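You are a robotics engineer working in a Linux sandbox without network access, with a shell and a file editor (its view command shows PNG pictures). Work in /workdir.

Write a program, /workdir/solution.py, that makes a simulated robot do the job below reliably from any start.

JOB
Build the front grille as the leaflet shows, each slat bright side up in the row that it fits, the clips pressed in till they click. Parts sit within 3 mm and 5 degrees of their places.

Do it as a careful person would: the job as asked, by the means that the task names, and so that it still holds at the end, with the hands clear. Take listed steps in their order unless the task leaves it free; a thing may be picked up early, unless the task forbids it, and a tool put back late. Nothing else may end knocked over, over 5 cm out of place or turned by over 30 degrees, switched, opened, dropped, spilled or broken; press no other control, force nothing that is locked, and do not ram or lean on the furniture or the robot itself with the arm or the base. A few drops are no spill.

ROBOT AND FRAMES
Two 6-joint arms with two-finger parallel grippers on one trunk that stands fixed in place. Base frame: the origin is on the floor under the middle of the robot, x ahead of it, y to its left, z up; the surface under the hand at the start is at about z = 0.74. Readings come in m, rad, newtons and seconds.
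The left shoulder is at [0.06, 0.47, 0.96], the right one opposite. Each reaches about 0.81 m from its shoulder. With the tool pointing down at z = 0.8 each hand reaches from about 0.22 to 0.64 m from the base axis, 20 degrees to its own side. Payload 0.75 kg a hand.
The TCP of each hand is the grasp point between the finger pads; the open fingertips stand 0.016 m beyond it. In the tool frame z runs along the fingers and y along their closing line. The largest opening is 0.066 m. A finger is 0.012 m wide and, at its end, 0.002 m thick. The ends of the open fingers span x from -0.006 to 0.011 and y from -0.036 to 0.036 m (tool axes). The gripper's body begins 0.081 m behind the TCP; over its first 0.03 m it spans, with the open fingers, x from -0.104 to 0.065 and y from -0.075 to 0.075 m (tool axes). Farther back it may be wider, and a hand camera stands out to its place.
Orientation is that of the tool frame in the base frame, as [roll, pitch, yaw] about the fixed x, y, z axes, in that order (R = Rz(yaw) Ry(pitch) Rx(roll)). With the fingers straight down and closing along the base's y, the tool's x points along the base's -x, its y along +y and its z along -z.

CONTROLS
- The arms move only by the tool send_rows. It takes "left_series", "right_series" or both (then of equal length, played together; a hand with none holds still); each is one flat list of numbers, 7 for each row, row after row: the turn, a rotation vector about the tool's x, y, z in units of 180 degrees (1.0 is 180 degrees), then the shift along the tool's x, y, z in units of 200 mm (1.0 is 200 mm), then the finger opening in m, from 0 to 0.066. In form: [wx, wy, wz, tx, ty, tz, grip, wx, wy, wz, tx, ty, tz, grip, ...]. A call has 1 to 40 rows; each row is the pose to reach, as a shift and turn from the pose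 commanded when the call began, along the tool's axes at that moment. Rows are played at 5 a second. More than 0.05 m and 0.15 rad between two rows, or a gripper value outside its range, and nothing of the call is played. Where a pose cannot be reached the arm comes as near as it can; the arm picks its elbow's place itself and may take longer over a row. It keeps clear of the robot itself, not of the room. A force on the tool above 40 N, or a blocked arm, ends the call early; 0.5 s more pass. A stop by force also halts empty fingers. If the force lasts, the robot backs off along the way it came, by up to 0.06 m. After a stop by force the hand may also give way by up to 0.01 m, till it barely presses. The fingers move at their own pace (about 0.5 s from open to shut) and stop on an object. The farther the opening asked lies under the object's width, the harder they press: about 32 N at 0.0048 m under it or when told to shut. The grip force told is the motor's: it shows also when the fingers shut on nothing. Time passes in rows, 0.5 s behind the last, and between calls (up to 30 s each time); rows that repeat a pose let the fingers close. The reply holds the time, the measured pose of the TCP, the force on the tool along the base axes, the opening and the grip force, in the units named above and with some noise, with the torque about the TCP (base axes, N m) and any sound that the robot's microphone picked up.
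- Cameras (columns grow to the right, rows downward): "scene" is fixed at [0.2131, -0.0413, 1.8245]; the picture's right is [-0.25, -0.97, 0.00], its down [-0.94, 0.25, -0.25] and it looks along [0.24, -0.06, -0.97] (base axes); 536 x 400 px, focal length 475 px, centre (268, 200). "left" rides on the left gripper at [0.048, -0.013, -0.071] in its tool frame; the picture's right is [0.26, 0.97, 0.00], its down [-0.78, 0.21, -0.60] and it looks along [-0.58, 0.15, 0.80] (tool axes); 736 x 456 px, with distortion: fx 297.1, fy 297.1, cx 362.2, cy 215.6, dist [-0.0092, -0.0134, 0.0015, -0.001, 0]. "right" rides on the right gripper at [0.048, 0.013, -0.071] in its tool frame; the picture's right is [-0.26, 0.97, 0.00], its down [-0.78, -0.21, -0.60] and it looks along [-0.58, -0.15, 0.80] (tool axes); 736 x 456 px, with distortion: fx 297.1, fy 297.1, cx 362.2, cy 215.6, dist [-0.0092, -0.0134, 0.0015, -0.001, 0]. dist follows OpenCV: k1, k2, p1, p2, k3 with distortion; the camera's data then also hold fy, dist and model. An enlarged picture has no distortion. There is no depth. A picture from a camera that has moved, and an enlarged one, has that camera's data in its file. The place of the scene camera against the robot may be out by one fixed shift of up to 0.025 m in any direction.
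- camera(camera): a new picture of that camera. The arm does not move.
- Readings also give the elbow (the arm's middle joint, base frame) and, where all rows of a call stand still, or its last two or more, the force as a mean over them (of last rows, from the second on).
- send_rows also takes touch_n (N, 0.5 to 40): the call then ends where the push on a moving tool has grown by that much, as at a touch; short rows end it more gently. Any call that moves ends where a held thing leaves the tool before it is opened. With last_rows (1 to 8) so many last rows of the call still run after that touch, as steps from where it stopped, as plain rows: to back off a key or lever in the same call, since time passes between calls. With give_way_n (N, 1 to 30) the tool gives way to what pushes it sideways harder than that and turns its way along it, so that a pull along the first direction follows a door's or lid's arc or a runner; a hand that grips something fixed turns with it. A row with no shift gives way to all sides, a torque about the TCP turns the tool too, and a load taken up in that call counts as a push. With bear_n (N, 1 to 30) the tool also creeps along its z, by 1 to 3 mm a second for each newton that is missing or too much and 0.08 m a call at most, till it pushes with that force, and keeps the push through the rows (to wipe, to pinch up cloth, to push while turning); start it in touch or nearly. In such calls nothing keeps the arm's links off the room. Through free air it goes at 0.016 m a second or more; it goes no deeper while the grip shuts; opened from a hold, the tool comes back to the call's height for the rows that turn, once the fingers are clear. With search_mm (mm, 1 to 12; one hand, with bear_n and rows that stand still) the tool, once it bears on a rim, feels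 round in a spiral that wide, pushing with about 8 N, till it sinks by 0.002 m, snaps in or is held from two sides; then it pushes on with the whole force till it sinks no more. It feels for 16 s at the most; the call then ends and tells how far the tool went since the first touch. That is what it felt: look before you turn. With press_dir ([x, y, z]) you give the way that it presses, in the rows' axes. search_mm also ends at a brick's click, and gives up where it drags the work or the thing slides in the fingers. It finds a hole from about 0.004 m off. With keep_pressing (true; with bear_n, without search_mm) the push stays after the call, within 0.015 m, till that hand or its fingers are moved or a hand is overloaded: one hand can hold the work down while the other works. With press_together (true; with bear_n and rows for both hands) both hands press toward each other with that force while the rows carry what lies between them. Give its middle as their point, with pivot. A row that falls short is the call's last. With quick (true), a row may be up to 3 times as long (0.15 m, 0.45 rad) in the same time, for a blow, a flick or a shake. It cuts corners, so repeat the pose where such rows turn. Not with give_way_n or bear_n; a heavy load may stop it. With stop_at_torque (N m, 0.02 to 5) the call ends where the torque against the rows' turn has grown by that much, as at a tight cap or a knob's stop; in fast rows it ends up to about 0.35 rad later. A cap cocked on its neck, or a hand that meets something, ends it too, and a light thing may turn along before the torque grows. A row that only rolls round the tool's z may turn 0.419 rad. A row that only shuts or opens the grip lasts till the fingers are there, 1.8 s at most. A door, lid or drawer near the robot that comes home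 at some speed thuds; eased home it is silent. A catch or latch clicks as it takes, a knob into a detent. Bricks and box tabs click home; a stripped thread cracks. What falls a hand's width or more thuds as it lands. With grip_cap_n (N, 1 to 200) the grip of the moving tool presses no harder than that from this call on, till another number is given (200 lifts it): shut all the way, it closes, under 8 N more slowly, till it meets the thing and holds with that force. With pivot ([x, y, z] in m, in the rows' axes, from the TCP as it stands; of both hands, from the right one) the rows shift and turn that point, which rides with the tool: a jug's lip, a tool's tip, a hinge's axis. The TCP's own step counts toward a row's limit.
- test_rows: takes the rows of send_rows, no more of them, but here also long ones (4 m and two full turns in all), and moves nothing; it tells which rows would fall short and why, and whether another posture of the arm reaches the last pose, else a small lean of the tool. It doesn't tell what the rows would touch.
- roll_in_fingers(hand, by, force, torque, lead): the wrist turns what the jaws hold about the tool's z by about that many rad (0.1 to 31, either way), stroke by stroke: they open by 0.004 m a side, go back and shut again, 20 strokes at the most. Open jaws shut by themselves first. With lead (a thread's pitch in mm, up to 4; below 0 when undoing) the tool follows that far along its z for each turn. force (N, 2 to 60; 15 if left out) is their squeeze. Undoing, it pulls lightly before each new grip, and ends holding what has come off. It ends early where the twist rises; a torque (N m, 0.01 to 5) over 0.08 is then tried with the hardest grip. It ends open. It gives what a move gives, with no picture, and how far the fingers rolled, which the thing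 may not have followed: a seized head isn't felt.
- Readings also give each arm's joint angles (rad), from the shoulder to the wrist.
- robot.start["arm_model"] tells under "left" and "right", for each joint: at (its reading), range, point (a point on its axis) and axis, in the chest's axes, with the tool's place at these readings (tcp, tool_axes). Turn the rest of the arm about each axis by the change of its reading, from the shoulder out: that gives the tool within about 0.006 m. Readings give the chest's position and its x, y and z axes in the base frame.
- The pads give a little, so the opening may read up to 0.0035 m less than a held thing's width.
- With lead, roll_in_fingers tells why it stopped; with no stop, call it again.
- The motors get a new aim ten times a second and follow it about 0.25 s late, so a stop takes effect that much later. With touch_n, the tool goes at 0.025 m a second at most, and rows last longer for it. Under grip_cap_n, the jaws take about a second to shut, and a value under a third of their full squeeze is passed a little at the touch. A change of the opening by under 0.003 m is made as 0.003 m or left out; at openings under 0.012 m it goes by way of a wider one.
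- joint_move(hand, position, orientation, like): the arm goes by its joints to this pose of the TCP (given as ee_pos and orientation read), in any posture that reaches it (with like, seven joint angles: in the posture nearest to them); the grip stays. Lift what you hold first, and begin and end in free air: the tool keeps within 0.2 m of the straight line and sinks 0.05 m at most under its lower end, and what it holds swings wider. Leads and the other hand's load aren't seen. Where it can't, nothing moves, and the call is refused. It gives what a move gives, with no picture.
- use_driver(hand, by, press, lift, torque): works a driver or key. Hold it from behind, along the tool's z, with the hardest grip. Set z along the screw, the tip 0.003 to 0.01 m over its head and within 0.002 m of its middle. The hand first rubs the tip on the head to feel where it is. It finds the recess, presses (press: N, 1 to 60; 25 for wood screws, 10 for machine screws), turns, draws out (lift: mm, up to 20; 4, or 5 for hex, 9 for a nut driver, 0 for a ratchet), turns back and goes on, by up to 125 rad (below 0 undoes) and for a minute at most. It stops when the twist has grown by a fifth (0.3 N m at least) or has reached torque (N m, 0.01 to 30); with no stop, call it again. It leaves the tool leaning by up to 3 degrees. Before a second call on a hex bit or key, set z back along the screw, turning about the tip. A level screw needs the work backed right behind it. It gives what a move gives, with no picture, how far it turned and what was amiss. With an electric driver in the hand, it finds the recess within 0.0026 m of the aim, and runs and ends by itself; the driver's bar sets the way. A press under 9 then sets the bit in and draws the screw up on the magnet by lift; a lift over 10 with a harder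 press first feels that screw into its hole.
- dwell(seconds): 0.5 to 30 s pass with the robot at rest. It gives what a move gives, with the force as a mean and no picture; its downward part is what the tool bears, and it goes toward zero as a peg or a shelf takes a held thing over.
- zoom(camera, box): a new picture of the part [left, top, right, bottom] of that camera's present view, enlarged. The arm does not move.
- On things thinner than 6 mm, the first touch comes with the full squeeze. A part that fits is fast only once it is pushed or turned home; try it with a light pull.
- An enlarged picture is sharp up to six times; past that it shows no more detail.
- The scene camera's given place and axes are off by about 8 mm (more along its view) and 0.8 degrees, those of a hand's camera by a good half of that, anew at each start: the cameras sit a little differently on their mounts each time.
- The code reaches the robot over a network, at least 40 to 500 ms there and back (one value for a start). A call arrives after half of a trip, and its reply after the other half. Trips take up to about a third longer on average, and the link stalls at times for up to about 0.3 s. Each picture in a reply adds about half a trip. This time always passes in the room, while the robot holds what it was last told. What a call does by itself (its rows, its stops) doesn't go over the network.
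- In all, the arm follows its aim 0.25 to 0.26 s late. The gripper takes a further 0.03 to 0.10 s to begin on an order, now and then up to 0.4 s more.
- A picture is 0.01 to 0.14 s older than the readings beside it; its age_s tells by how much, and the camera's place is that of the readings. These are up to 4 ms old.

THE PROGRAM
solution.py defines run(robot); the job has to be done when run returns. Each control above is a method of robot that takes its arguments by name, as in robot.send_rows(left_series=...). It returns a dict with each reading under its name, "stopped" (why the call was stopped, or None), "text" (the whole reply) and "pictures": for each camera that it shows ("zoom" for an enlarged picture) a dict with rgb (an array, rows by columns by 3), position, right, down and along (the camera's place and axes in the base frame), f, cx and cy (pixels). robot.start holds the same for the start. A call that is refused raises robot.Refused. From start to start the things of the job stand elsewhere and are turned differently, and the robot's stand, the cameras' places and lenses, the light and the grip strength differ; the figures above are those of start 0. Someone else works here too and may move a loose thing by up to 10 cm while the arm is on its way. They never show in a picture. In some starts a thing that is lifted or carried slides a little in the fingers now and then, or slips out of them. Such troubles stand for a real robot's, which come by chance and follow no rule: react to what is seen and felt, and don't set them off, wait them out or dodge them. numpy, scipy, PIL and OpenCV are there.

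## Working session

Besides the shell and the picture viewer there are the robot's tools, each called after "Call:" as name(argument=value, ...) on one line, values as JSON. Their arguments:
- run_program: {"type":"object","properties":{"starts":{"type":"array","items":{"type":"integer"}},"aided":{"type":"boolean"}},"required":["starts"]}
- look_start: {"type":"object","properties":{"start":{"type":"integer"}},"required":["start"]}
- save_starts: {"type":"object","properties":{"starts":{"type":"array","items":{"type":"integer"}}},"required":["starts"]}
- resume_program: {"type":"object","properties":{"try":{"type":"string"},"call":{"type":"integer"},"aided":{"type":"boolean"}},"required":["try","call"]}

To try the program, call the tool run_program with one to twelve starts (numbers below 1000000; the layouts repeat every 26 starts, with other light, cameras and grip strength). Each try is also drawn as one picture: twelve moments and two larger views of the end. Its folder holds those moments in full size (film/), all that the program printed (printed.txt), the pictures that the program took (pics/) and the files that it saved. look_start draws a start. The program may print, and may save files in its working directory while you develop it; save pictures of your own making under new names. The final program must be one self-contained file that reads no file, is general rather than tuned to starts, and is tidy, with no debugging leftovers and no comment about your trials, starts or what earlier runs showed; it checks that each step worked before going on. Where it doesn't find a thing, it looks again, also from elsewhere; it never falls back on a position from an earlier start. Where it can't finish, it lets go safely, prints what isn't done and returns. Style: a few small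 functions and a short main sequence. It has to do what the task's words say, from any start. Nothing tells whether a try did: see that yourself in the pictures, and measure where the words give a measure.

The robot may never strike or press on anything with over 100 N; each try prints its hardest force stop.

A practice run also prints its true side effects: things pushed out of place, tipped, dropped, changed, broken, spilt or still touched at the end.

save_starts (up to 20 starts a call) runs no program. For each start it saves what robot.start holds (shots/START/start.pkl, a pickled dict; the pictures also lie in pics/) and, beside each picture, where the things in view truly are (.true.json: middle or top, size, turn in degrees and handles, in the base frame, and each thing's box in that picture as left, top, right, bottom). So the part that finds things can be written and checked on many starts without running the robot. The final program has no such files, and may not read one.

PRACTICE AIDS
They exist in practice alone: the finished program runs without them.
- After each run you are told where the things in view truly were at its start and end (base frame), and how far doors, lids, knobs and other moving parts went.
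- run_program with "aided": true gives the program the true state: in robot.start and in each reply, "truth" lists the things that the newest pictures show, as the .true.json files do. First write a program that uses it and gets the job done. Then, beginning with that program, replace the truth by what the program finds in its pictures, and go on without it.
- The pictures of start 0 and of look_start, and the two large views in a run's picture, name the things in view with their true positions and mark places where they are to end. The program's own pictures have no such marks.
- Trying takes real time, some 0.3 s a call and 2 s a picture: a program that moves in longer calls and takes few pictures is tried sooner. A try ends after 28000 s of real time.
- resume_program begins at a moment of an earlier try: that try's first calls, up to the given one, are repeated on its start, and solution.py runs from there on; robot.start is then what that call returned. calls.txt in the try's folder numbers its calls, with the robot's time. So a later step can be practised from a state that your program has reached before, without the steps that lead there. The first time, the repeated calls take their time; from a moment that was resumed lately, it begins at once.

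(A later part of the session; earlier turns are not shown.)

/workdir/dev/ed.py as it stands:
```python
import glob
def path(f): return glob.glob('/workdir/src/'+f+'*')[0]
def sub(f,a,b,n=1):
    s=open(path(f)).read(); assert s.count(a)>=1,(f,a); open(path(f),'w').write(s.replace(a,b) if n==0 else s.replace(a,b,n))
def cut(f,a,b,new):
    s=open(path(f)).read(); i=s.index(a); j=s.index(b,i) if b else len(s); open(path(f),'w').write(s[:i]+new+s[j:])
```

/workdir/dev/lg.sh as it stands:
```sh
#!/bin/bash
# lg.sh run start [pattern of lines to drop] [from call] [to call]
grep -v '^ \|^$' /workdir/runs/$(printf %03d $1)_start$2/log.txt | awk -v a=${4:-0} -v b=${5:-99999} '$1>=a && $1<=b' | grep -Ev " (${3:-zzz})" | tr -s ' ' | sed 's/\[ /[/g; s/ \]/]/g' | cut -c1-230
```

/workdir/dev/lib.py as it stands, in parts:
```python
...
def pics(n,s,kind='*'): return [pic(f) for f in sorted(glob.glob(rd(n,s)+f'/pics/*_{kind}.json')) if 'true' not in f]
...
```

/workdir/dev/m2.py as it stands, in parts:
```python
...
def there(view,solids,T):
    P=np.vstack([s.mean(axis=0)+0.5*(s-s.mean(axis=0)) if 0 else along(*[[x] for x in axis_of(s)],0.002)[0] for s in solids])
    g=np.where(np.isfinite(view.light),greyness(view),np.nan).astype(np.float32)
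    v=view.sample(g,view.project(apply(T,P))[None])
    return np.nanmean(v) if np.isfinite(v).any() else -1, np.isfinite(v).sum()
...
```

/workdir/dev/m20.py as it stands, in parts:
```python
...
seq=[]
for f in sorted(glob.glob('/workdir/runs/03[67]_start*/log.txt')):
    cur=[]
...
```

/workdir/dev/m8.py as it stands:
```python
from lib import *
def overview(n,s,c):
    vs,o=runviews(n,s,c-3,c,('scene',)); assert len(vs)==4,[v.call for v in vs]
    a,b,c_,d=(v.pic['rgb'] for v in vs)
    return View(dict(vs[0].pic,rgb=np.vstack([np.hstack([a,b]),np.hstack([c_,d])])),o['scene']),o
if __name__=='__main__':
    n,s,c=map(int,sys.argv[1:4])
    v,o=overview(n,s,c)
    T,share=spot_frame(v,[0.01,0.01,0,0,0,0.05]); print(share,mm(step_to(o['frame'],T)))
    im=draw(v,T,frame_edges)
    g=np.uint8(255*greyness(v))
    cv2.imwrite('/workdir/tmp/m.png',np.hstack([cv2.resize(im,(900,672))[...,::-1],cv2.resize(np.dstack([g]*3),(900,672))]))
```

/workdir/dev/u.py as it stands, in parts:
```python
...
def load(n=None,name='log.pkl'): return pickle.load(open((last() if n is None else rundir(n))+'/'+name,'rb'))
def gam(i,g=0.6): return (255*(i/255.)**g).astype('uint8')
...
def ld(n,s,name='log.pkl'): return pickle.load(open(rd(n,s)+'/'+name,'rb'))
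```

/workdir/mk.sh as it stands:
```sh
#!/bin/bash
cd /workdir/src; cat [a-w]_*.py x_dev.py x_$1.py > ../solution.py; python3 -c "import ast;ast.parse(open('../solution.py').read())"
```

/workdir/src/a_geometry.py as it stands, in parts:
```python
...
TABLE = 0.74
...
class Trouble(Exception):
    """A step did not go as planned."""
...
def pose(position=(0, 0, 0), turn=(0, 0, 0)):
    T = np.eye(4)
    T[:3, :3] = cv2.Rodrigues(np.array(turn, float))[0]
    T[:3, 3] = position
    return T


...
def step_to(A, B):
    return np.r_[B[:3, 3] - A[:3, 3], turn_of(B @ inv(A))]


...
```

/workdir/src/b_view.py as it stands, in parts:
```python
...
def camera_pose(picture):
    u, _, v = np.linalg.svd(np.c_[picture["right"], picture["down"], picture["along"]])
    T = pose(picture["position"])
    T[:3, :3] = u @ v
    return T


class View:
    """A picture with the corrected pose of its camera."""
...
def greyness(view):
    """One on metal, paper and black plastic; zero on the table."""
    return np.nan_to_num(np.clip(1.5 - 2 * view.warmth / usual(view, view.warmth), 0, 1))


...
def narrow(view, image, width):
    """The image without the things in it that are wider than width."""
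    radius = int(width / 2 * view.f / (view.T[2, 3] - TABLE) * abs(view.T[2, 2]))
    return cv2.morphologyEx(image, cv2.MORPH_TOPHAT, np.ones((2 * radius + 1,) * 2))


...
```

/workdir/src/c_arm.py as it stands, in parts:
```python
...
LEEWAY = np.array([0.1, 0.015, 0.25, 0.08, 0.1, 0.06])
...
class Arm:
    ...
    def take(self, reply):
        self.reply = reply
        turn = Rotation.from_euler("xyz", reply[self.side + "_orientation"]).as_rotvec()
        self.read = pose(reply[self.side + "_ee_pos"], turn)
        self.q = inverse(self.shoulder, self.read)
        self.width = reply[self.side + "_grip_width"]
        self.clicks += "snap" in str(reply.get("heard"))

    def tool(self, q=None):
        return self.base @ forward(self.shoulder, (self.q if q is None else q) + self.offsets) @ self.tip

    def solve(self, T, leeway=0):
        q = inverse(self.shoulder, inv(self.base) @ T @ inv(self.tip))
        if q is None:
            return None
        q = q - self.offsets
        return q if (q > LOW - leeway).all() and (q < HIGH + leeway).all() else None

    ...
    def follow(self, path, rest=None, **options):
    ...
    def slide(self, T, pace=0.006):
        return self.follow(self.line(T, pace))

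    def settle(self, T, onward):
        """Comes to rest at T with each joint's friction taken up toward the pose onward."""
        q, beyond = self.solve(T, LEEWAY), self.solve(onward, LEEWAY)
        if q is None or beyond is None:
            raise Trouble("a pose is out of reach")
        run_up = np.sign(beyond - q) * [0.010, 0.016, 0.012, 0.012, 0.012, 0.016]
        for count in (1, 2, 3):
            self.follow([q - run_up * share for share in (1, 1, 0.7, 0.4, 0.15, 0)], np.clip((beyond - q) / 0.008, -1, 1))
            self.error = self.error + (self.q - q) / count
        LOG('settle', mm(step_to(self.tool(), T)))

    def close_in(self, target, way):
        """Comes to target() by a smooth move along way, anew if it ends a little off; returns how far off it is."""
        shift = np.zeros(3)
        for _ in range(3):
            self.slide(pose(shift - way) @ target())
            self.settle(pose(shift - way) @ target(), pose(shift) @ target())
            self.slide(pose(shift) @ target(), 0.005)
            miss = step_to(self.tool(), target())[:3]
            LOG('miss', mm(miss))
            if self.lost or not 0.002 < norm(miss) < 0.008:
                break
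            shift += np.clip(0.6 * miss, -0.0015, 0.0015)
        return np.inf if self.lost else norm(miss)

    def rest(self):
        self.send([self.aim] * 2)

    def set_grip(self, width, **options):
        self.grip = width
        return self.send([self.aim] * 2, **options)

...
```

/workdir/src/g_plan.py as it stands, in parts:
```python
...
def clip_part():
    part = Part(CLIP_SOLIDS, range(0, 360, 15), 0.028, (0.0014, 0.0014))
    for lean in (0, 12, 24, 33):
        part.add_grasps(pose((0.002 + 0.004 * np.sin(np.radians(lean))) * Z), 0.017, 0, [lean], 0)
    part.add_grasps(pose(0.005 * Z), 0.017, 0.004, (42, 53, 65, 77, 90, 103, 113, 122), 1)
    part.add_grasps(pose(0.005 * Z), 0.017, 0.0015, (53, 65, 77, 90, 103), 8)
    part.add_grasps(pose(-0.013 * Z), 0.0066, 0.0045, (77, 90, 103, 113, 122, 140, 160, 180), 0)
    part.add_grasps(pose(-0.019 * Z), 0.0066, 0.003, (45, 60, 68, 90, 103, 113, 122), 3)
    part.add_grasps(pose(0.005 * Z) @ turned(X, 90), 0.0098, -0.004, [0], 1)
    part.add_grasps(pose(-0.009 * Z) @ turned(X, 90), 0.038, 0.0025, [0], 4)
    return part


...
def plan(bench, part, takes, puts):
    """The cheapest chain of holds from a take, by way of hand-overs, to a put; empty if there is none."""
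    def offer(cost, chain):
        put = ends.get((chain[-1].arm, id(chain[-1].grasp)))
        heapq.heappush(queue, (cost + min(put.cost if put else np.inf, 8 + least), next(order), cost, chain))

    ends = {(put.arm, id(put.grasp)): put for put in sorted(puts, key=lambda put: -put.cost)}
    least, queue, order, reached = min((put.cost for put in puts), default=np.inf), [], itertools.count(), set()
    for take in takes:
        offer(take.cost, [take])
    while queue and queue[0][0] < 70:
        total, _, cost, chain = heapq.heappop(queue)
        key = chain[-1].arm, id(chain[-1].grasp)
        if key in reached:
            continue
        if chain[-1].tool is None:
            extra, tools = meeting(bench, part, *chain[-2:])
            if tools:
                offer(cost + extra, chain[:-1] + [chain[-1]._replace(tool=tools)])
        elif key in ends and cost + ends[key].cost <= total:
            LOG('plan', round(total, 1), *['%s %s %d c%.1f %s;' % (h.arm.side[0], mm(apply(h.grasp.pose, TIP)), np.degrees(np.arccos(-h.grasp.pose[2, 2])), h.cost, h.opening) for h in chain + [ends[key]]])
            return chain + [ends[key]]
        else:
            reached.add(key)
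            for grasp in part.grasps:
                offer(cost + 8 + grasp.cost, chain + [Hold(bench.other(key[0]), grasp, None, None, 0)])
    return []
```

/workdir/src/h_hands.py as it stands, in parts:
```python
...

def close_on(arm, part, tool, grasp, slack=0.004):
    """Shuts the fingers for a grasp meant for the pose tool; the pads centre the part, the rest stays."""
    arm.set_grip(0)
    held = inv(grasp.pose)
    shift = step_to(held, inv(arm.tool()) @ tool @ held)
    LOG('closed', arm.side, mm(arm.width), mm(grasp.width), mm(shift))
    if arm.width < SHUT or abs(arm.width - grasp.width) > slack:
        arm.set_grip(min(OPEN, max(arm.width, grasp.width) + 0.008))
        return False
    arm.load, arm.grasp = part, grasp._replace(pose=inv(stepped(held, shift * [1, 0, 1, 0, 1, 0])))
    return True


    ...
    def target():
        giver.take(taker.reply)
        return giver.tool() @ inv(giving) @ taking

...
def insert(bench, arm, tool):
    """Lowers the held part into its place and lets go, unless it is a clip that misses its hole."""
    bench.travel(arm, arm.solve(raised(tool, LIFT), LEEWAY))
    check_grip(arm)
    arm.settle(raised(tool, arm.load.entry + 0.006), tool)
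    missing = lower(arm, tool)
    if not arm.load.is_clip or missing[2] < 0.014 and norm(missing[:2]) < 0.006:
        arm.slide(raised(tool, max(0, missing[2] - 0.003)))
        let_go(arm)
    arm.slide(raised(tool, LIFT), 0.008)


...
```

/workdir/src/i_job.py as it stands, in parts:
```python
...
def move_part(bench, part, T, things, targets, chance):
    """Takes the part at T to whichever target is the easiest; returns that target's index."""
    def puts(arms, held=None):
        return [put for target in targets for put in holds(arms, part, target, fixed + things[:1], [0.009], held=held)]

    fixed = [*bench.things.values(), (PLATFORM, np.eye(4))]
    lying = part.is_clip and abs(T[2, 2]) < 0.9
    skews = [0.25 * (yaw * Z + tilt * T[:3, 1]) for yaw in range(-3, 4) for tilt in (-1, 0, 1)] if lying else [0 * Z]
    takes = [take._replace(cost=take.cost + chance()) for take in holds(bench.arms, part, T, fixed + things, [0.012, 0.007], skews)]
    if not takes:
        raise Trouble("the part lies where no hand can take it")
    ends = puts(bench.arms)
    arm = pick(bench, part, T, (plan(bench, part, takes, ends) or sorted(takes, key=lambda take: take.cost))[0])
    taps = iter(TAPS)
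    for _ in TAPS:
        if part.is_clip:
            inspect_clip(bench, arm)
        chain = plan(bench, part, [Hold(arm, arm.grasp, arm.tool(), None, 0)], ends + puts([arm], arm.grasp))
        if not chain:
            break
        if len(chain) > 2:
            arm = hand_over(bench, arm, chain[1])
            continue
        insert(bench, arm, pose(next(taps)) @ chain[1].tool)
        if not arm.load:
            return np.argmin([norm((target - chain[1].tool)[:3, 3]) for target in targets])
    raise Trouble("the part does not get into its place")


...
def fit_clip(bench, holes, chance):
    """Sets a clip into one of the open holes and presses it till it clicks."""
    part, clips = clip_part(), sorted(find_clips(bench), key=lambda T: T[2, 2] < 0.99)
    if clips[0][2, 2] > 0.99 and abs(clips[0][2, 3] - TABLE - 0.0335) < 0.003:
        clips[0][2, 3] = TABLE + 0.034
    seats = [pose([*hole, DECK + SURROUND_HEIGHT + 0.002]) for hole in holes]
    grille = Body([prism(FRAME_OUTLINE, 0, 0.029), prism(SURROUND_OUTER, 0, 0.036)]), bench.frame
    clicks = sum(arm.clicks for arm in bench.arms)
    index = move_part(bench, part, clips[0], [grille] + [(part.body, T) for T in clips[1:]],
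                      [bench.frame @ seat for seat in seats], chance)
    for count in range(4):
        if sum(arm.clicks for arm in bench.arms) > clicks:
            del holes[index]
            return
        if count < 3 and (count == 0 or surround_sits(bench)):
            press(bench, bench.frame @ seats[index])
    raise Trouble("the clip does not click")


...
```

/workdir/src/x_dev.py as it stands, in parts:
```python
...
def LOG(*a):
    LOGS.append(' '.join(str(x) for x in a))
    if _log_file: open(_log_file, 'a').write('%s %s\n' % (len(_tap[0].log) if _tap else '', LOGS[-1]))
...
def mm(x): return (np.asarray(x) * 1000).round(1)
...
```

```bash
cd /workdir && python3 - <<'E'
import sys; sys.path.insert(0,'dev')
from ed import *
sub('i_','cost=take.cost + chance())','cost=2.5 * take.cost + chance())')
sub('g_','queue[0][0] < 70','queue[0][0] < 120')
sub('g_','range(0, 360, 15), 0.028,','range(0, 360, 15), 0.025,')
sub('g_','pose((0.002 + 0.004 * np.sin(np.radians(lean))) * Z)','pose((0.004 * np.sin(np.radians(lean)) - 0.0005) * Z)')
sub('i_','clips[0][2, 3] = TABLE + 0.034','clips[0][2, 3] = TABLE + 0.0365')
sub('i_','SURROUND_HEIGHT + 0.002])','SURROUND_HEIGHT + 0.004])')
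sub('h_','missing[2] < 0.014 and','missing[2] < 0.011 and')
cut('c_','    def settle(self','    def rest(self','''    def settle(self, T, onward):
        """Comes to rest at T with each joint's friction taken up toward the pose onward; tells whether it got there."""
        q, beyond = self.solve(T, LEEWAY), self.solve(onward, LEEWAY)
        if q is None or beyond is None:
            raise Trouble("a pose is out of reach")
        run_up = np.sign(beyond - q) * [0.010, 0.016, 0.012, 0.012, 0.012, 0.016]
        for count in (1, 2, 3):
            if not self.follow([q - run_up * share for share in (1, 1, 0.7, 0.4, 0.15, 0)], np.clip((beyond - q) / 0.008, -1, 1)):
                return False
            self.error = self.error + (self.q - q) / count
        LOG('settle', mm(step_to(self.tool(), T)))
        return True

    def close_in(self, target, way):
        """Comes to target() by a smooth move along way, anew if it ends a little off; returns how far off it is."""
        shift = np.zeros(3)
        for count in range(4):
            start = pose(shift - way) @ target()
            if not (self.slide(start) and self.settle(start, pose(way) @ start) and self.slide(pose(shift) @ target(), 0.005)):
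                return np.inf
            miss = step_to(self.tool(), target())[:3]
            weighed = norm(miss @ target()[:3, :3] * [1, 0.5, 1])
            LOG('miss', mm(miss), mm(weighed))
            if not 0.0017 + 0.0005 * count < weighed < 0.008:
                break
            shift += np.clip(0.6 * miss, -0.0015, 0.0015)
        return weighed

''')
cut('h_','def close_on','    held = inv(grasp.pose)','''def close_on(arm, part, tool, grasp, slack=0.004):
    """Shuts the fingers for a grasp meant for the pose tool; the pads centre the part, the rest stays."""
    for force in (5, 200) if part.is_clip else (200,):
        arm.set_grip(0, grip_cap_n=force)
        LOG('grip', force, mm(arm.width), arm.reply[arm.side + '_finger_force'], arm.reply['t'])
''')
E
python3 dev/m8.py 37 49 6; cat dev/lib.py | head -60
```

```text
0.8636363636363636 [ 0. -0.  0.  0.  0.  0.]
import glob,json,pickle,time,sys,os
for f in sorted(glob.glob('/workdir/src/[a-w]_*.py')): exec(compile(open(f).read(),f,'exec'))
exec(open('/workdir/src/x_dev.py').read())
from u import mont,gam,rd,ld
def pic(f):
    p=json.load(open(f)); p['rgb']=cv2.imread(f[:-4]+'png')[...,::-1].copy()
    for k in ('position','right','down','along','dist'):
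        if k in p: p[k]=np.array(p[k],float)
    return p
def pics(n,s,kind='*'): return [pic(f) for f in sorted(glob.glob(rd(n,s)+f'/pics/*_{kind}.json')) if 'true' not in f]
class Fake:
    def __init__(s,start): s.start=pickle.load(open(f'/workdir/shots/{start%26}/start.pkl','rb')); s.queue=[]
    def camera(s,camera): return {'pictures':{camera:s.queue.pop(0)}}
    def zoom(s,camera,box): return {'pictures':{'zoom':s.queue.pop(0)}}
def asview(arm,p): arm.robot.queue=[p]; return arm.look()
def draw(view,T,outline,im=None,col=(0,255,0),spacing=0.004):
    im=gam(np.nan_to_num(view.rgb)).copy() if im is None else im
    P,_=along(*outline(view,T),spacing)
    for u in view.project(apply(T,P)):
        if abs(u).max()<5000: cv2.circle(im,(int(round(u[0])),int(round(u[1]))),1,col,-1)
    return im
def stitched(o):
    t=o['tiles']; p=dict(t[0]); p['rgb']=np.vstack([np.hstack([t[0]['rgb'],t[1]['rgb']]),np.hstack([t[2]['rgb'],t[3]['rgb']])]); return p
def survey(s): return ld(15 if s<12 else 16,s,'out.pkl')
def things(s): return json.load(open(f'/workdir/shots/{s%26}/pics/000_scene.true.json'))['things']
def calarm(s,side,c):
    a=Arm(Fake(s),side); a.base,a.offsets,a.mount,a.tip=c['base'],c['offsets'],c['mount'],c['tip']; return a
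def runarm(n,s,side,c):
    f=Fake(s); f.start['pictures'][side]=pics(n,s,side)[0]; a=Arm(f,side); a.base,a.offsets,a.mount,a.tip=c['base'],c['offsets'],c['mount'],c['tip']; return a
def runviews(n,s,lo=0,hi=99999,kinds=('left','right')):
    "calibrated hand views of a run, by call number"
    o=ld(n,s,'out.pkl'); files=sorted((f for f in glob.glob(rd(n,s)+'/pics/*.json') if 'true' not in f),key=lambda f:int(os.path.basename(f).split('_')[0]))
    calls=[(i+1,e) for i,e in enumerate(o['log']) if e[0] in('camera','zoom')]; files=files[len(files)-len(calls):]; out=[]
    for (c,e),f in zip(calls,files):
        side=e[1]['camera']
        if lo<=c<=hi and side in kinds:
            p=pic(f)
            if side=='scene': v=View(p,o['scene'])
            else:
                a=calarm(s,side,o['cal'][side]); a.given_mount=o['given'][side] if 'given' in o else a.given_mount
                a.take(next(x[2] for x in o['log'][c-1::-1] if side+'_grip_width' in x[2])); v=asview(a,p); v.tool=v.T@inv(a.mount)
            v.call,v.side,v.pic=c,side,p; out.append(v)
    return out,o
def rect(v,T,lo,hi,z,cell):
    return np.nan_to_num(v.sample(v.rgb,v.project(apply(T,grid(lo,hi,z,cell)))))[::-1]
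def bench_of(n,s):
    o=ld(n,s,'out.pkl'); b=Bench.__new__(Bench); b.arms=[calarm(s,side,o['cal'][side]) for side in ('left','right')]; b.frame=o['frame']
    b.things={k:(Body(v[0]),v[1]) for k,v in o.get('things',{}).items()}; b.grille=[prism(FRAME_OUTLINE,0,FRAME_HEIGHT)]; b.scene_pose=o['scene']
    for a in b.arms: a.goal=a.q=a.parked
    return b,o
```

```bash
cd /workdir && grep -H " press " runs/03[2-7]*/log.txt | grep ' 0$' | sed 's/runs\///; s/\/log.txt//' | tr -s ' '; cat dev/m14.py
```

```text
033_start26:396 press 10.0 [-0.6 -0.5 -9.1] [-2.9, -2.3, 2.9] 0
033_start26:411 press 10.0 [-0.2 0.5 -8.2] [1.3, 1.5, 0.8] 0
033_start26:426 press 10.0 [ 1. -0.2 -8.2] [0.6, 0.1, 2.5] 0
033_start44:366 press 10.0 [-0. 0.4 -8.1] [-2.1, 0.4, 3.7] 0
033_start44:381 press 10.0 [ -0.6 0.7 -10.1] [-2.4, 1.2, 2.8] 0
033_start44:396 press 10.0 [ 0.7 -1.3 -8.2] [0.9, -0.1, 2.0] 0
033_start44:456 press 10.0 [-0.2 -1.4 -8.7] [0.3, 1.0, 2.5] 0
033_start44:470 press 6.0 [-0. -0.6 -6.1] [1.5, 0.0, 1.9] 0
033_start44:485 press 10.0 [ 0.1 -1.1 -8.2] [-0.1, 0.8, 2.6] 0
from lib import *
ims=[]
for n,s,c in eval(sys.argv[1]):
    v=runviews(n,s,c,c,('left','right','scene'))[0][0]; im=cv2.resize(gam(v.rgb),(533,330)); cv2.putText(im,f'{n} {s} {c}',(5,20),0,0.6,(255,0,0),2); ims.append(im)
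while len(ims)%3: ims.append(ims[0]*0)
cv2.imwrite('/workdir/tmp/m.png',np.vstack([np.hstack(ims[i:i+3]) for i in range(0,len(ims),3)])[...,::-1])
```

```bash
cd /workdir && ./mk.sh clips
```

```text
(no output)
```

Call:
run_program(starts=[129,124], aided=true)

```text
start 129: the program ran to its end; ended at 71 s after 40 calls; force stops 0; side effects: none; picture: runs/041_start129/film.png
truly, at the start (base frame, m): grille frame middle [0.415, 0.0, 0.755], turned -95.0 degrees; shortest grille slat middle [0.451, 0.328, 0.76], turned -7.0 degrees; short grille slat middle [0.465, 0.447, 0.76], turned -7.0 degrees; medium grille slat middle [0.446, 0.288, 0.76], turned -7.0 degrees; long grille slat middle [0.456, 0.367, 0.76], turned -7.0 degrees; longest grille slat middle [0.46, 0.407, 0.76], turned -7.0 degrees; grille surround middle [0.541, -0.427, 0.747], turned 168.0 degrees; push clip middle [0.543, 0.104, 0.747], turned -71.0 degrees; push clip middle [0.584, 0.035, 0.752], turned 20.0 degrees; push clip middle [0.58, -0.063, 0.766], turned -85.0 degrees; push clip middle [0.599, -0.195, 0.747], turned 76.0 degrees; clip stand middle [0.578, -0.035, 0.757], turned -85.0 degrees
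truly, at the end (base frame, m): grille frame middle [0.415, 0.0, 0.755], turned -95.0 degrees; shortest grille slat middle [0.451, 0.328, 0.76], turned -7.0 degrees; short grille slat middle [0.465, 0.447, 0.76], turned -7.0 degrees; medium grille slat middle [0.446, 0.288, 0.76], turned -7.0 degrees; long grille slat middle [0.456, 0.367, 0.76], turned -7.0 degrees; longest grille slat middle [0.46, 0.407, 0.76], turned -7.0 degrees; grille surround middle [0.541, -0.427, 0.747], turned 168.0 degrees; push clip middle [0.543, 0.104, 0.747], turned -71.0 degrees; push clip middle [0.584, 0.035, 0.752], turned 20.0 degrees; push clip middle [0.58, -0.063, 0.766], turned -85.0 degrees; push clip middle [0.599, -0.195, 0.747], turned 76.0 degrees
NOT DONE the right hand cannot look at the frame

start 124: the program ran to its end; ended at 1082 s after 495 calls; force stops 0; side effects: none; picture: runs/041_start124/film.png
truly, at the start (base frame, m): grille frame middle [0.416, -0.095, 0.755], turned -88.0 degrees; shortest grille slat middle [0.444, 0.191, 0.76], turned -12.0 degrees; short grille slat middle [0.537, 0.348, 0.748], turned 15.0 degrees; medium grille slat middle [0.436, 0.152, 0.76], turned -12.0 degrees; long grille slat middle [0.452, 0.231, 0.76], turned -12.0 degrees; longest grille slat middle [0.461, 0.27, 0.76], turned -12.0 degrees; grille surround middle [0.545, -0.483, 0.747], turned 156.0 degrees; push clip middle [0.602, 0.044, 0.747], turned 148.0 degrees; push clip middle [0.646, -0.113, 0.752], turned 76.0 degrees; push clip middle [0.616, -0.201, 0.752], turned 48.0 degrees; push clip middle [0.619, -0.253, 0.766], turned -103.0 degrees; slat rest middle [0.452, 0.231, 0.746], turned -12.0 degrees; clip stand middle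 [0.638, -0.172, 0.757], turned -103.0 degrees
truly, at the end (base frame, m): grille frame middle [0.416, -0.095, 0.755], turned -88.0 degrees; shortest grille slat middle [0.444, 0.191, 0.76], turned -12.0 degrees; short grille slat middle [0.537, 0.348, 0.748], turned 15.0 degrees; medium grille slat middle [0.436, 0.152, 0.76], turned -12.0 degrees; long grille slat middle [0.452, 0.231, 0.76], turned -12.0 degrees; longest grille slat middle [0.461, 0.27, 0.76], turned -12.0 degrees; grille surround middle [0.416, -0.095, 0.772], turned -87.0 degrees; push clip middle [0.336, -0.213, 0.771], turned -34.0 degrees; push clip middle [0.421, -0.004, 0.751], turned 35.0 degrees; push clip middle [0.531, -0.234, 0.759], turned 8.0 degrees; push clip middle [0.326, 0.015, 0.771], turned -41.0 degrees; clip stand middle [0.633, -0.175, 0.757], turned -113.0 degrees; slat rest middle [0.452, 0.231, 0.746], turned -12.0 degrees; leaflet middle [0.89, -0.081, 0.873], turned -101.0 degrees
NOT DONE clip 3 is not in place
```

```bash
cd /workdir && dev/lg.sh 41 129; python3 dev/sm.py 41 124; dev/lg.sh 41 124 'settle|around|travel|things' 130; cat dev/m8.py
```

```text
6 things 0.3 [-103.6 -538.2 -1500.9] [0.68 1.08 0.08]
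124 20 | S@90 p0/0 p0/0 | c1@133 p1/0 p0/0 click | c2@209 p15/1 STOP(the held thing left the tool; th) T(the right arm was stopped: stopped in) | c2'@239 p17/1 p9/1 p0/0 p0/0 click | c3@346 p37/1 T(the stand came up with the clip) | c3'@388 p33/1 T(the stand came up with the clip) | c3''@425 p33/1 T(the stand came up with the clip) | c3'''@457 p30/1 p8/1 STOP(the held thing left the tool; th) T(the right arm was stopped: stopped in)
    NOT DONE clip 3 is not in place
133 surround 0.78 [0.2 0.3 -0.2 -0.7 -4.6 -2.7]
133 SEATED [0.4 0.1 -0.8 -0.5]
133 ===== clip 1 0
147 clip 1.0 0.98 [623.9 -258.7 33.5] [0. 0. 1.]
147 plan 0.8 r [0. 0. 0.3] 11 c0.6 0.029; r [0. 0. 0.3] 11 c0.2 0.026;
156 miss [-0.8 0.3 -1.6] 1.8
161 miss [-0.4 -2.1 -0.6] 1.3
162 grip 5 17.3 4.3 325.9
163 grip 200 16.3 32.9 327.6
163 closed right 16.3 17.0 [-0.2 -0.9 -1.4 -1.5 1.4 2.8]
165 stand 0.0
168 held 0.72 0.63 [0.2 3.] 0 [0. -0.6]
168 plan 0.2 r [-0.3 -0. 2.] 12 c0.0 None; r [-0.3 -0. 2.] 12 c0.2 0.026;
188 low -2.6 -1.1,-0.7,-0.0 -0.4,-0.9,-1.1 -1.0,-1.9,-0.0 -0.6,-1.0,0.7 -0.1,-1.2,-0.2 -0.4,-1.0,0.8 -0.7,-0.6,1.4 -0.5,-0.7,0.9 -0.8,-0.5,1.5 -0.8,-0.2,1.1 -0.7,-0.3,1.4 -0.3,-0.5,2.1 -0.3,-0.3,1.4 -0.3,-0.2,2.2 -0.2,0.1,1.6 -0.2
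201 press 14.0 [0.6 -0.3 -3.1] [-3.9, 5.5, 16.3] 1
209 surround 0.79 [-0.4 -0.7 -0.7 -0.9 -4.7 4.6]
209 SEATED [-0.1 -0.5 -1.3 -1.]
209 ===== clip 2 0
223 clip 0.99 0.6 [618.9 -213.6 13.7] [-0.13 -0.96 0.24]
223 clip 0.68 0.21 [625.5 -200.9 12.9] [0.2 0.14 -0.97]
223 plan 15.1 r [-0. -4. 5.] 90 c6.9 0.022; l [0. 0. 0.3] 11 c0.0 None; l [0. 0. 0.3] 11 c0.2 0.026;
232 miss [-0.8 -1.6 -1.] 1.6
233 grip 5 9.2 13.3 483.7
234 grip 200 8.8 33.0 484.9
234 closed right 8.8 9.8 [-2. 0.7 0.6 -3.4 -4.7 -2.4]
236 stand 0.0
237 STOP send_rows stopped in row 19 (right hand): the held thing left the tool; the commanded pose is now the measured one
237 TROUBLE the right arm was stopped: stopped in row 19 (right hand): the held thing left the tool; the commanded pose is now the measured one
239 ===== clip 2 1
255 clip 0.98 0.74 [614.3 34.9 8.8] [0.82 -0.52 0.24]
255 clip 0.72 0.23 [605.4 46.7 8.9] [-0.03 0.08 -1.]
255 plan 17.1 l [3.7 0. 6.6] 113 c8.2 0.029; r [0. 0. -0.5] 0 c0.0 None; r [0. 0. -0.5] 0 c0.0 0.026;
264 miss [1.3 0.5 1.4] 1.7
269 miss [0.5 1.4 -0.7] 1.1
270 grip 5 17.3 5.0 567.4
271 grip 200 16.7 28.7 569.1
271 closed left 16.7 17.0 [1.1 1.3 0.3 -6.4 -3.2 1.3]
273 stand 0.02
276 held 0.74 0.56 [-0.3 -0.2] -1 [0.4 1.4]
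276 plan 9.1 l [3.2 0. 7.3] 113 c0.0 None; r [0. 0. -0.5] 0 c0.0 None; r [0. 0. -0.5] 0 c0.0 0.026;
285 miss [0.2 -0.2 0.1] 0.3
286 grip 5 17.3 4.3 612.7
287 grip 200 16.7 28.3 614.5
287 closed right 16.7 17.0 [-0.5 -0.9 -0.9 -1.6 -3.3 -10.]
293 held 0.72 0.66 [-0.3 4.7] -1 [1.2 -0.8]
293 plan 0.0 r [-0.8 -0. 3.3] 0 c0.0 None; r [-0.8 -0. 3.3] 0 c0.0 0.026;
303 low 25.3 -1.8,-0.6,-0.1 -2.7,0.3,1.6 -3.0,1.2,3.7 -4.4,2.8,5.6 -5.4,4.2,7.4 -5.8,4.6,9.3
307 held 0.74 0.76 [0. 3.2] -3 [0.6 -0.8]
307 plan 0.0 r [-0.9 -0. 6.5] 3 c0.0 None; r [-0.9 -0. 6.5] 3 c0.0 0.026;
327 low -3.1 -1.3,-1.1,-0.8 -0.9,0.4,1.2 -0.9,0.7,0.9 -0.9,0.9,0.9 -0.7,0.4,1.1 -0.5,0.5,1.0 -0.6,0.6,0.9 -0.7,0.8,0.8 -0.9,1.1,0.8 -0.1,0.4,0.9 -0.5,0.6,1.5 -0.5,0.8,0.7 -0.5,0.8,0.6 -0.6,0.9,0.8 -0.5,0.9,0.9 -0.2,0.7,0.9
339 press 14.0 [0.5 0.4 -3.8] [-8.1, -8.0, 24.9] 1
346 surround 0.78 [0. 0.2 -0.5 -0.3 -5.4 1.2]
346 SEATED [0.1 -0.1 -1.1 -1.]
346 ===== clip 3 0
360 clip 0.87 0.63 [653.9 -126.1 14.1] [0.35 -0.91 0.22]
360 plan 37.3 r [-0. -4. 5.] 90 c29.2 0.033; l [0. 0. 0.3] 11 c0.0 None; l [0. 0. 0.3] 11 c0.2 0.026;
369 miss [-0.5 -0.3 -3.2] 3.2
374 miss [1. 0.9 2.] 2.3
379 miss [-0. 0.2 0.4] 0.5
380 grip 5 16.0 6.5 812.2
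381 grip 200 15.3 32.8 813.3
381 closed right 15.3 9.8 [-0.9 -0.7 -0.5 -0.2 -8.1 5.2]
383 stand 4.3
386 TROUBLE the stand came up with the clip
388 ===== clip 3 1
402 clip 0.95 0.63 [656.7 -124.4 14.3] [0.51 -0.83 0.24]
402 clip 0.65 0.2 [655. -106.7 8.6] [-0.04 0.12 -0.99]
402 plan 33.0 r [-0. -4. 5.] 90 c24.9 0.03; l [0. 0. 0.3] 11 c0.0 None; l [0. 0. 0.3] 11 c0.2 0.026;
411 miss [0.5 -1.6 -3.8] 4.0
416 miss [0.2 0.1 0.8] 0.9
417 grip 5 13.3 6.0 901.0
418 grip 200 12.9 33.2 902.1
418 closed right 12.9 9.8 [-0.8 -1.1 -1. 2.6 -8.6 4.9]
420 stand 3.9
423 TROUBLE the stand came up with the clip
425 ===== clip 3 2
439 clip 0.97 0.6 [657.3 -124.5 13.8] [0.65 -0.72 0.24]
439 plan 32.7 r [-0. -4. 5.] 90 c24.5 0.029; l [0. 0. 0.3] 11 c0.0 None; l [0. 0. 0.3] 11 c0.2 0.026;
448 miss [1.5 0. 1.6] 1.6
449 grip 5 13.9 2.9 976.8
450 grip 200 13.3 33.3 978.5
450 closed right 13.3 9.8 [-0.4 0.3 -0.7 -1.5 -4.1 3.2]
452 stand 3.76
455 TROUBLE the stand came up with the clip
457 ===== clip 3 3
471 clip 0.95 0.65 [654. -125.2 13.4] [0.79 -0.57 0.25]
471 plan 29.5 r [-0. -4. 5.] 90 c21.3 0.027; l [0. 0. 0.3] 11 c0.0 None; l [0. 0. 0.3] 11 c0.2 0.026;
480 miss [-1.2 -0.8 -3.1] 2.8
485 miss [0.8 -0. -0.5] 0.9
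486 grip 5 8.8 16.7 1064.8
487 grip 200 8.8 32.9 1066.0
487 closed right 8.8 9.8 [-1.3 -0.1 0.5 4.7 -2.1 -1.1]
489 stand 0.0
492 held 0.77 0.7 [5.3 0.6] 170 [0.2 -1.2]
492 plan 8.2 r [-3. 5.7 5.] 90 c0.0 None; l [0. 0. 0.3] 11 c0.0 None; l [0. 0. 0.3] 11 c0.2 0.026;
493 STOP send_rows stopped in row 14 (right hand): the held thing left the tool; the commanded pose is now the measured one
493 TROUBLE the right arm was stopped: stopped in row 14 (right hand): the held thing left the tool; the commanded pose is now the measured one
from lib import *
def overview(n,s,c):
    vs,o=runviews(n,s,c-3,c,('scene',)); assert len(vs)==4,[v.call for v in vs]
    a,b,c_,d=(v.pic['rgb'] for v in vs)
    return View(dict(vs[0].pic,rgb=np.vstack([np.hstack([a,b]),np.hstack([c_,d])])),o['scene']),o
if __name__=='__main__':
    n,s,c=map(int,sys.argv[1:4])
    v,o=overview(n,s,c)
    T,share=spot_frame(v,[0.01,0.01,0,0,0,0.05]); print(share,mm(step_to(o['frame'],T)))
    im=draw(v,T,frame_edges)
    g=np.uint8(255*greyness(v))
    cv2.imwrite('/workdir/tmp/m.png',np.hstack([cv2.resize(im,(900,672))[...,::-1],cv2.resize(np.dstack([g]*3),(900,672))]))
```

View /workdir/runs/041_start129/film.png

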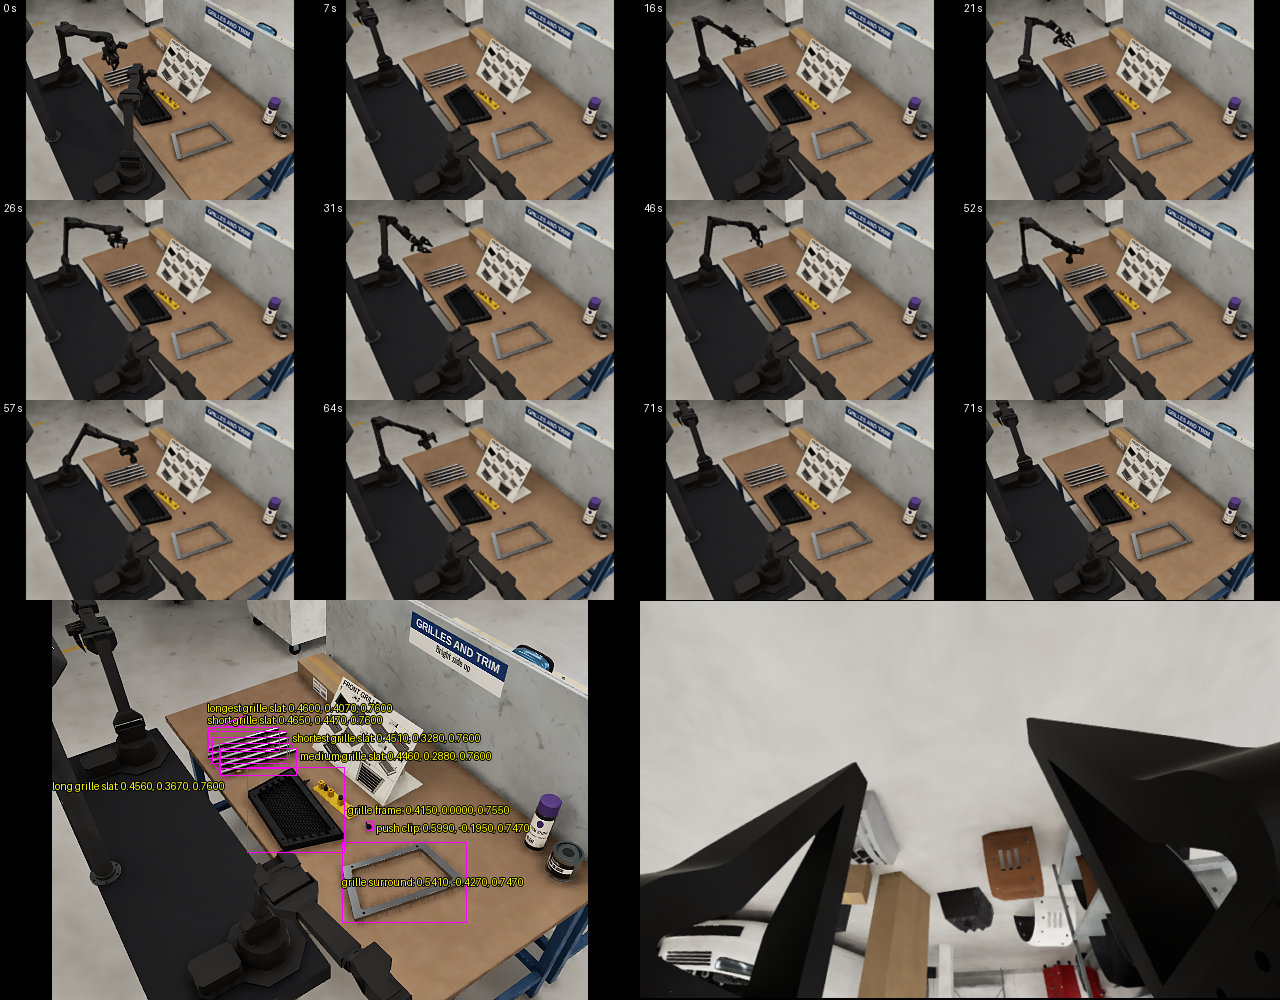

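```bash
cd /workdir && ls runs | grep -E '^0(38|39|40)' | tr '\n' ' '; cat src/x_scene.py; ls shots | wc -l; ls shots/129; python3 - <<'E'
import sys; sys.path.insert(0,'dev')
from lib import *
ps=pics(41,129,'zoom')[:4]
a,b,c,d=(p['rgb'] for p in ps)
st=pickle.load(open('shots/129/start.pkl','rb'))
v=View(dict(ps[0],rgb=np.vstack([np.hstack([a,b]),np.hstack([c,d])])),camera_pose(st['pictures']['scene']))
print(v.T, v.f, v.rgb.shape)
g=greyness(v); n=narrow(v,g,0.3)
cv2.imwrite('tmp/m.png',np.hstack([cv2.resize(x,(600,448)) for x in (gam(v.rgb)[...,::-1],np.dstack([np.uint8(255*g)]*3),np.dstack([np.uint8(255*n)]*3))]))
E
```

```text
def run(robot):
    robot = Tap(robot); out = {}
    arms = [Arm(robot, s) for s in ('left', 'right')]
    for a in arms: a.jump(park(a))
    p = robot.camera(camera='scene')['pictures']['scene']; scene = View(p, camera_pose(p)); out['truth'] = robot.truth; out['scene'] = p
    H, W = p['rgb'].shape[:2]
    out['tiles'] = [robot.zoom(camera='scene', box=[i * W // 2, j * H // 2, (i + 1) * W // 2, (j + 1) * H // 2])['pictures']['zoom'] for j in (0, 1) for i in (0, 1)]
    score, frame = spot_frame(scene)
    c = scene.project(frame[:3, 3]); w = scene.f * 0.2 / norm(scene.T[:3, 3] - frame[:3, 3])
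    out['framezoom'] = robot.zoom(camera='scene', box=[int(v) for v in (c[0] - w, c[1] - w * H / W, c[0] + w, c[1] + w * H / W)])['pictures']['zoom']
    pickle.dump(out, open('out.pkl', 'wb'))
86
pics
start.pkl
[[ 0.8326 -0.3788  0.404  -0.233 ]
 [-0.5539 -0.5695  0.6074 -1.1891]
 [-0.     -0.7295 -0.684   2.0935]
 [ 0.      0.      0.      1.    ]] 1099.0 (800, 1072, 3)
```

View /workdir/tmp/m.png

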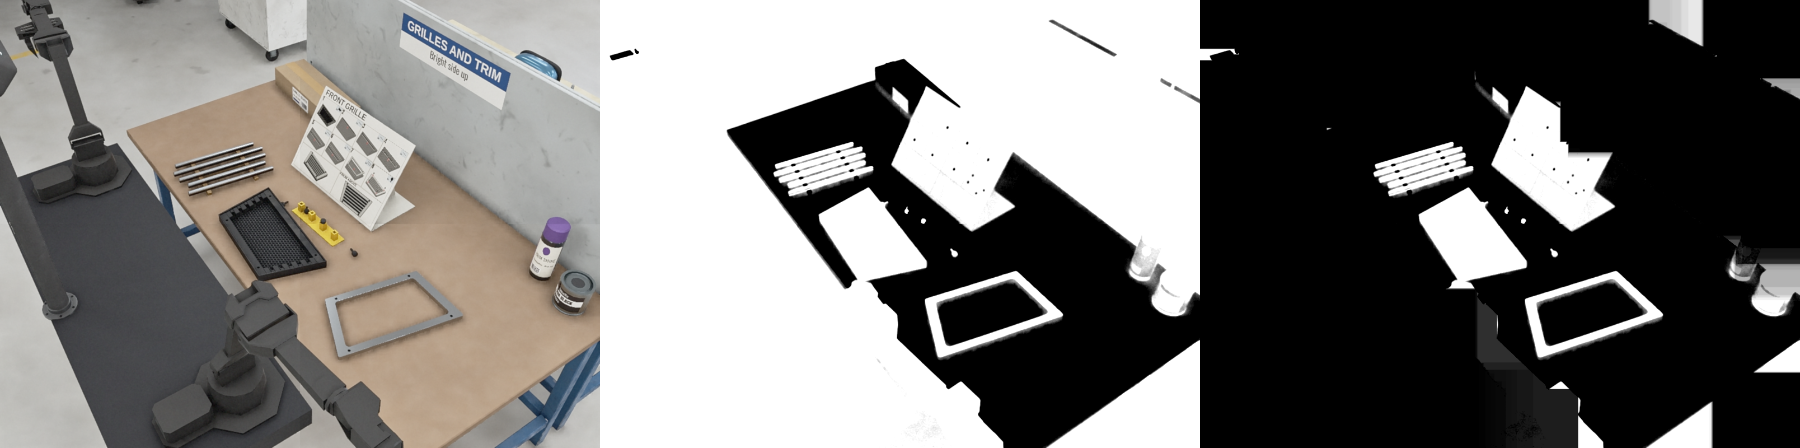

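```bash
cd /workdir && python3 dev/m14.py "[(41,124,356),(41,124,358),(41,124,360),(41,124,363),(41,124,383),(41,124,489)]" || python3 - <<'E'
import sys; sys.path.insert(0,'dev')
from lib import *
o=ld(41,124,'out.pkl'); print([(i+1,e[1]['camera']) for i,e in enumerate(o['log']) if e[0] in('camera','zoom') and 350<i<495])
E
```

```text
[(354, 'right'), (357, 'right'), (360, 'right'), (363, 'right'), (383, 'right'), (390, 'scene'), (391, 'scene'), (392, 'scene'), (393, 'scene'), (396, 'right'), (399, 'right'), (402, 'right'), (405, 'right'), (420, 'right'), (427, 'scene'), (428, 'scene'), (429, 'scene'), (430, 'scene'), (433, 'right'), (436, 'right'), (439, 'right'), (442, 'right'), (452, 'right'), (459, 'scene'), (460, 'scene'), (461, 'scene'), (462, 'scene'), (465, 'right'), (468, 'right'), (471, 'right'), (474, 'right'), (489, 'right'), (492, 'scene')]Traceback (most recent call last):
  File "/workdir/dev/m14.py", line 4, in <module>
    v=runviews(n,s,c,c,('left','right','scene'))[0][0]; im=cv2.resize(gam(v.rgb),(533,330)); cv2.putText(im,f'{n} {s} {c}',(5,20),0,0.6,(255,0,0),2); ims.append(im)
      ~~~~~~~~~~~~~~~~~~~~~~~~~~~~~~~~~~~~~~~~~~~~~^^^
IndexError: list index out of range
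```

View /workdir/tmp/m.png

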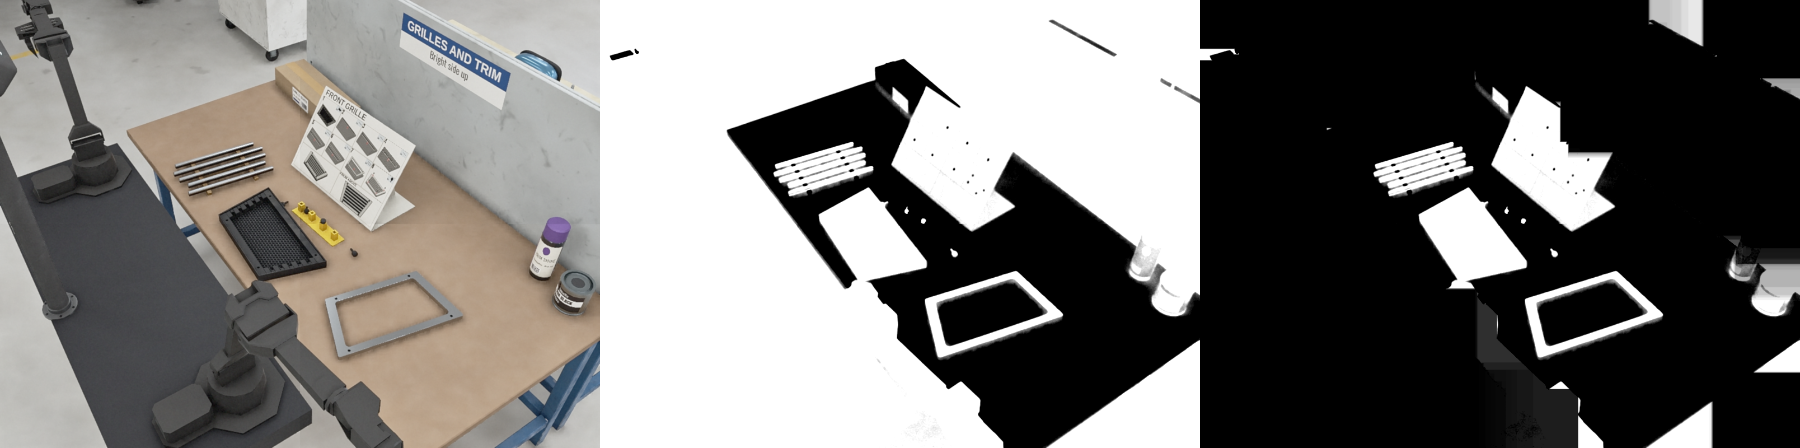

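```bash
cd /workdir && python3 dev/m14.py "[(41,124,357),(41,124,363),(41,124,383),(41,124,420),(41,124,489),(41,124,492)]"
```

```text
(no output)
```

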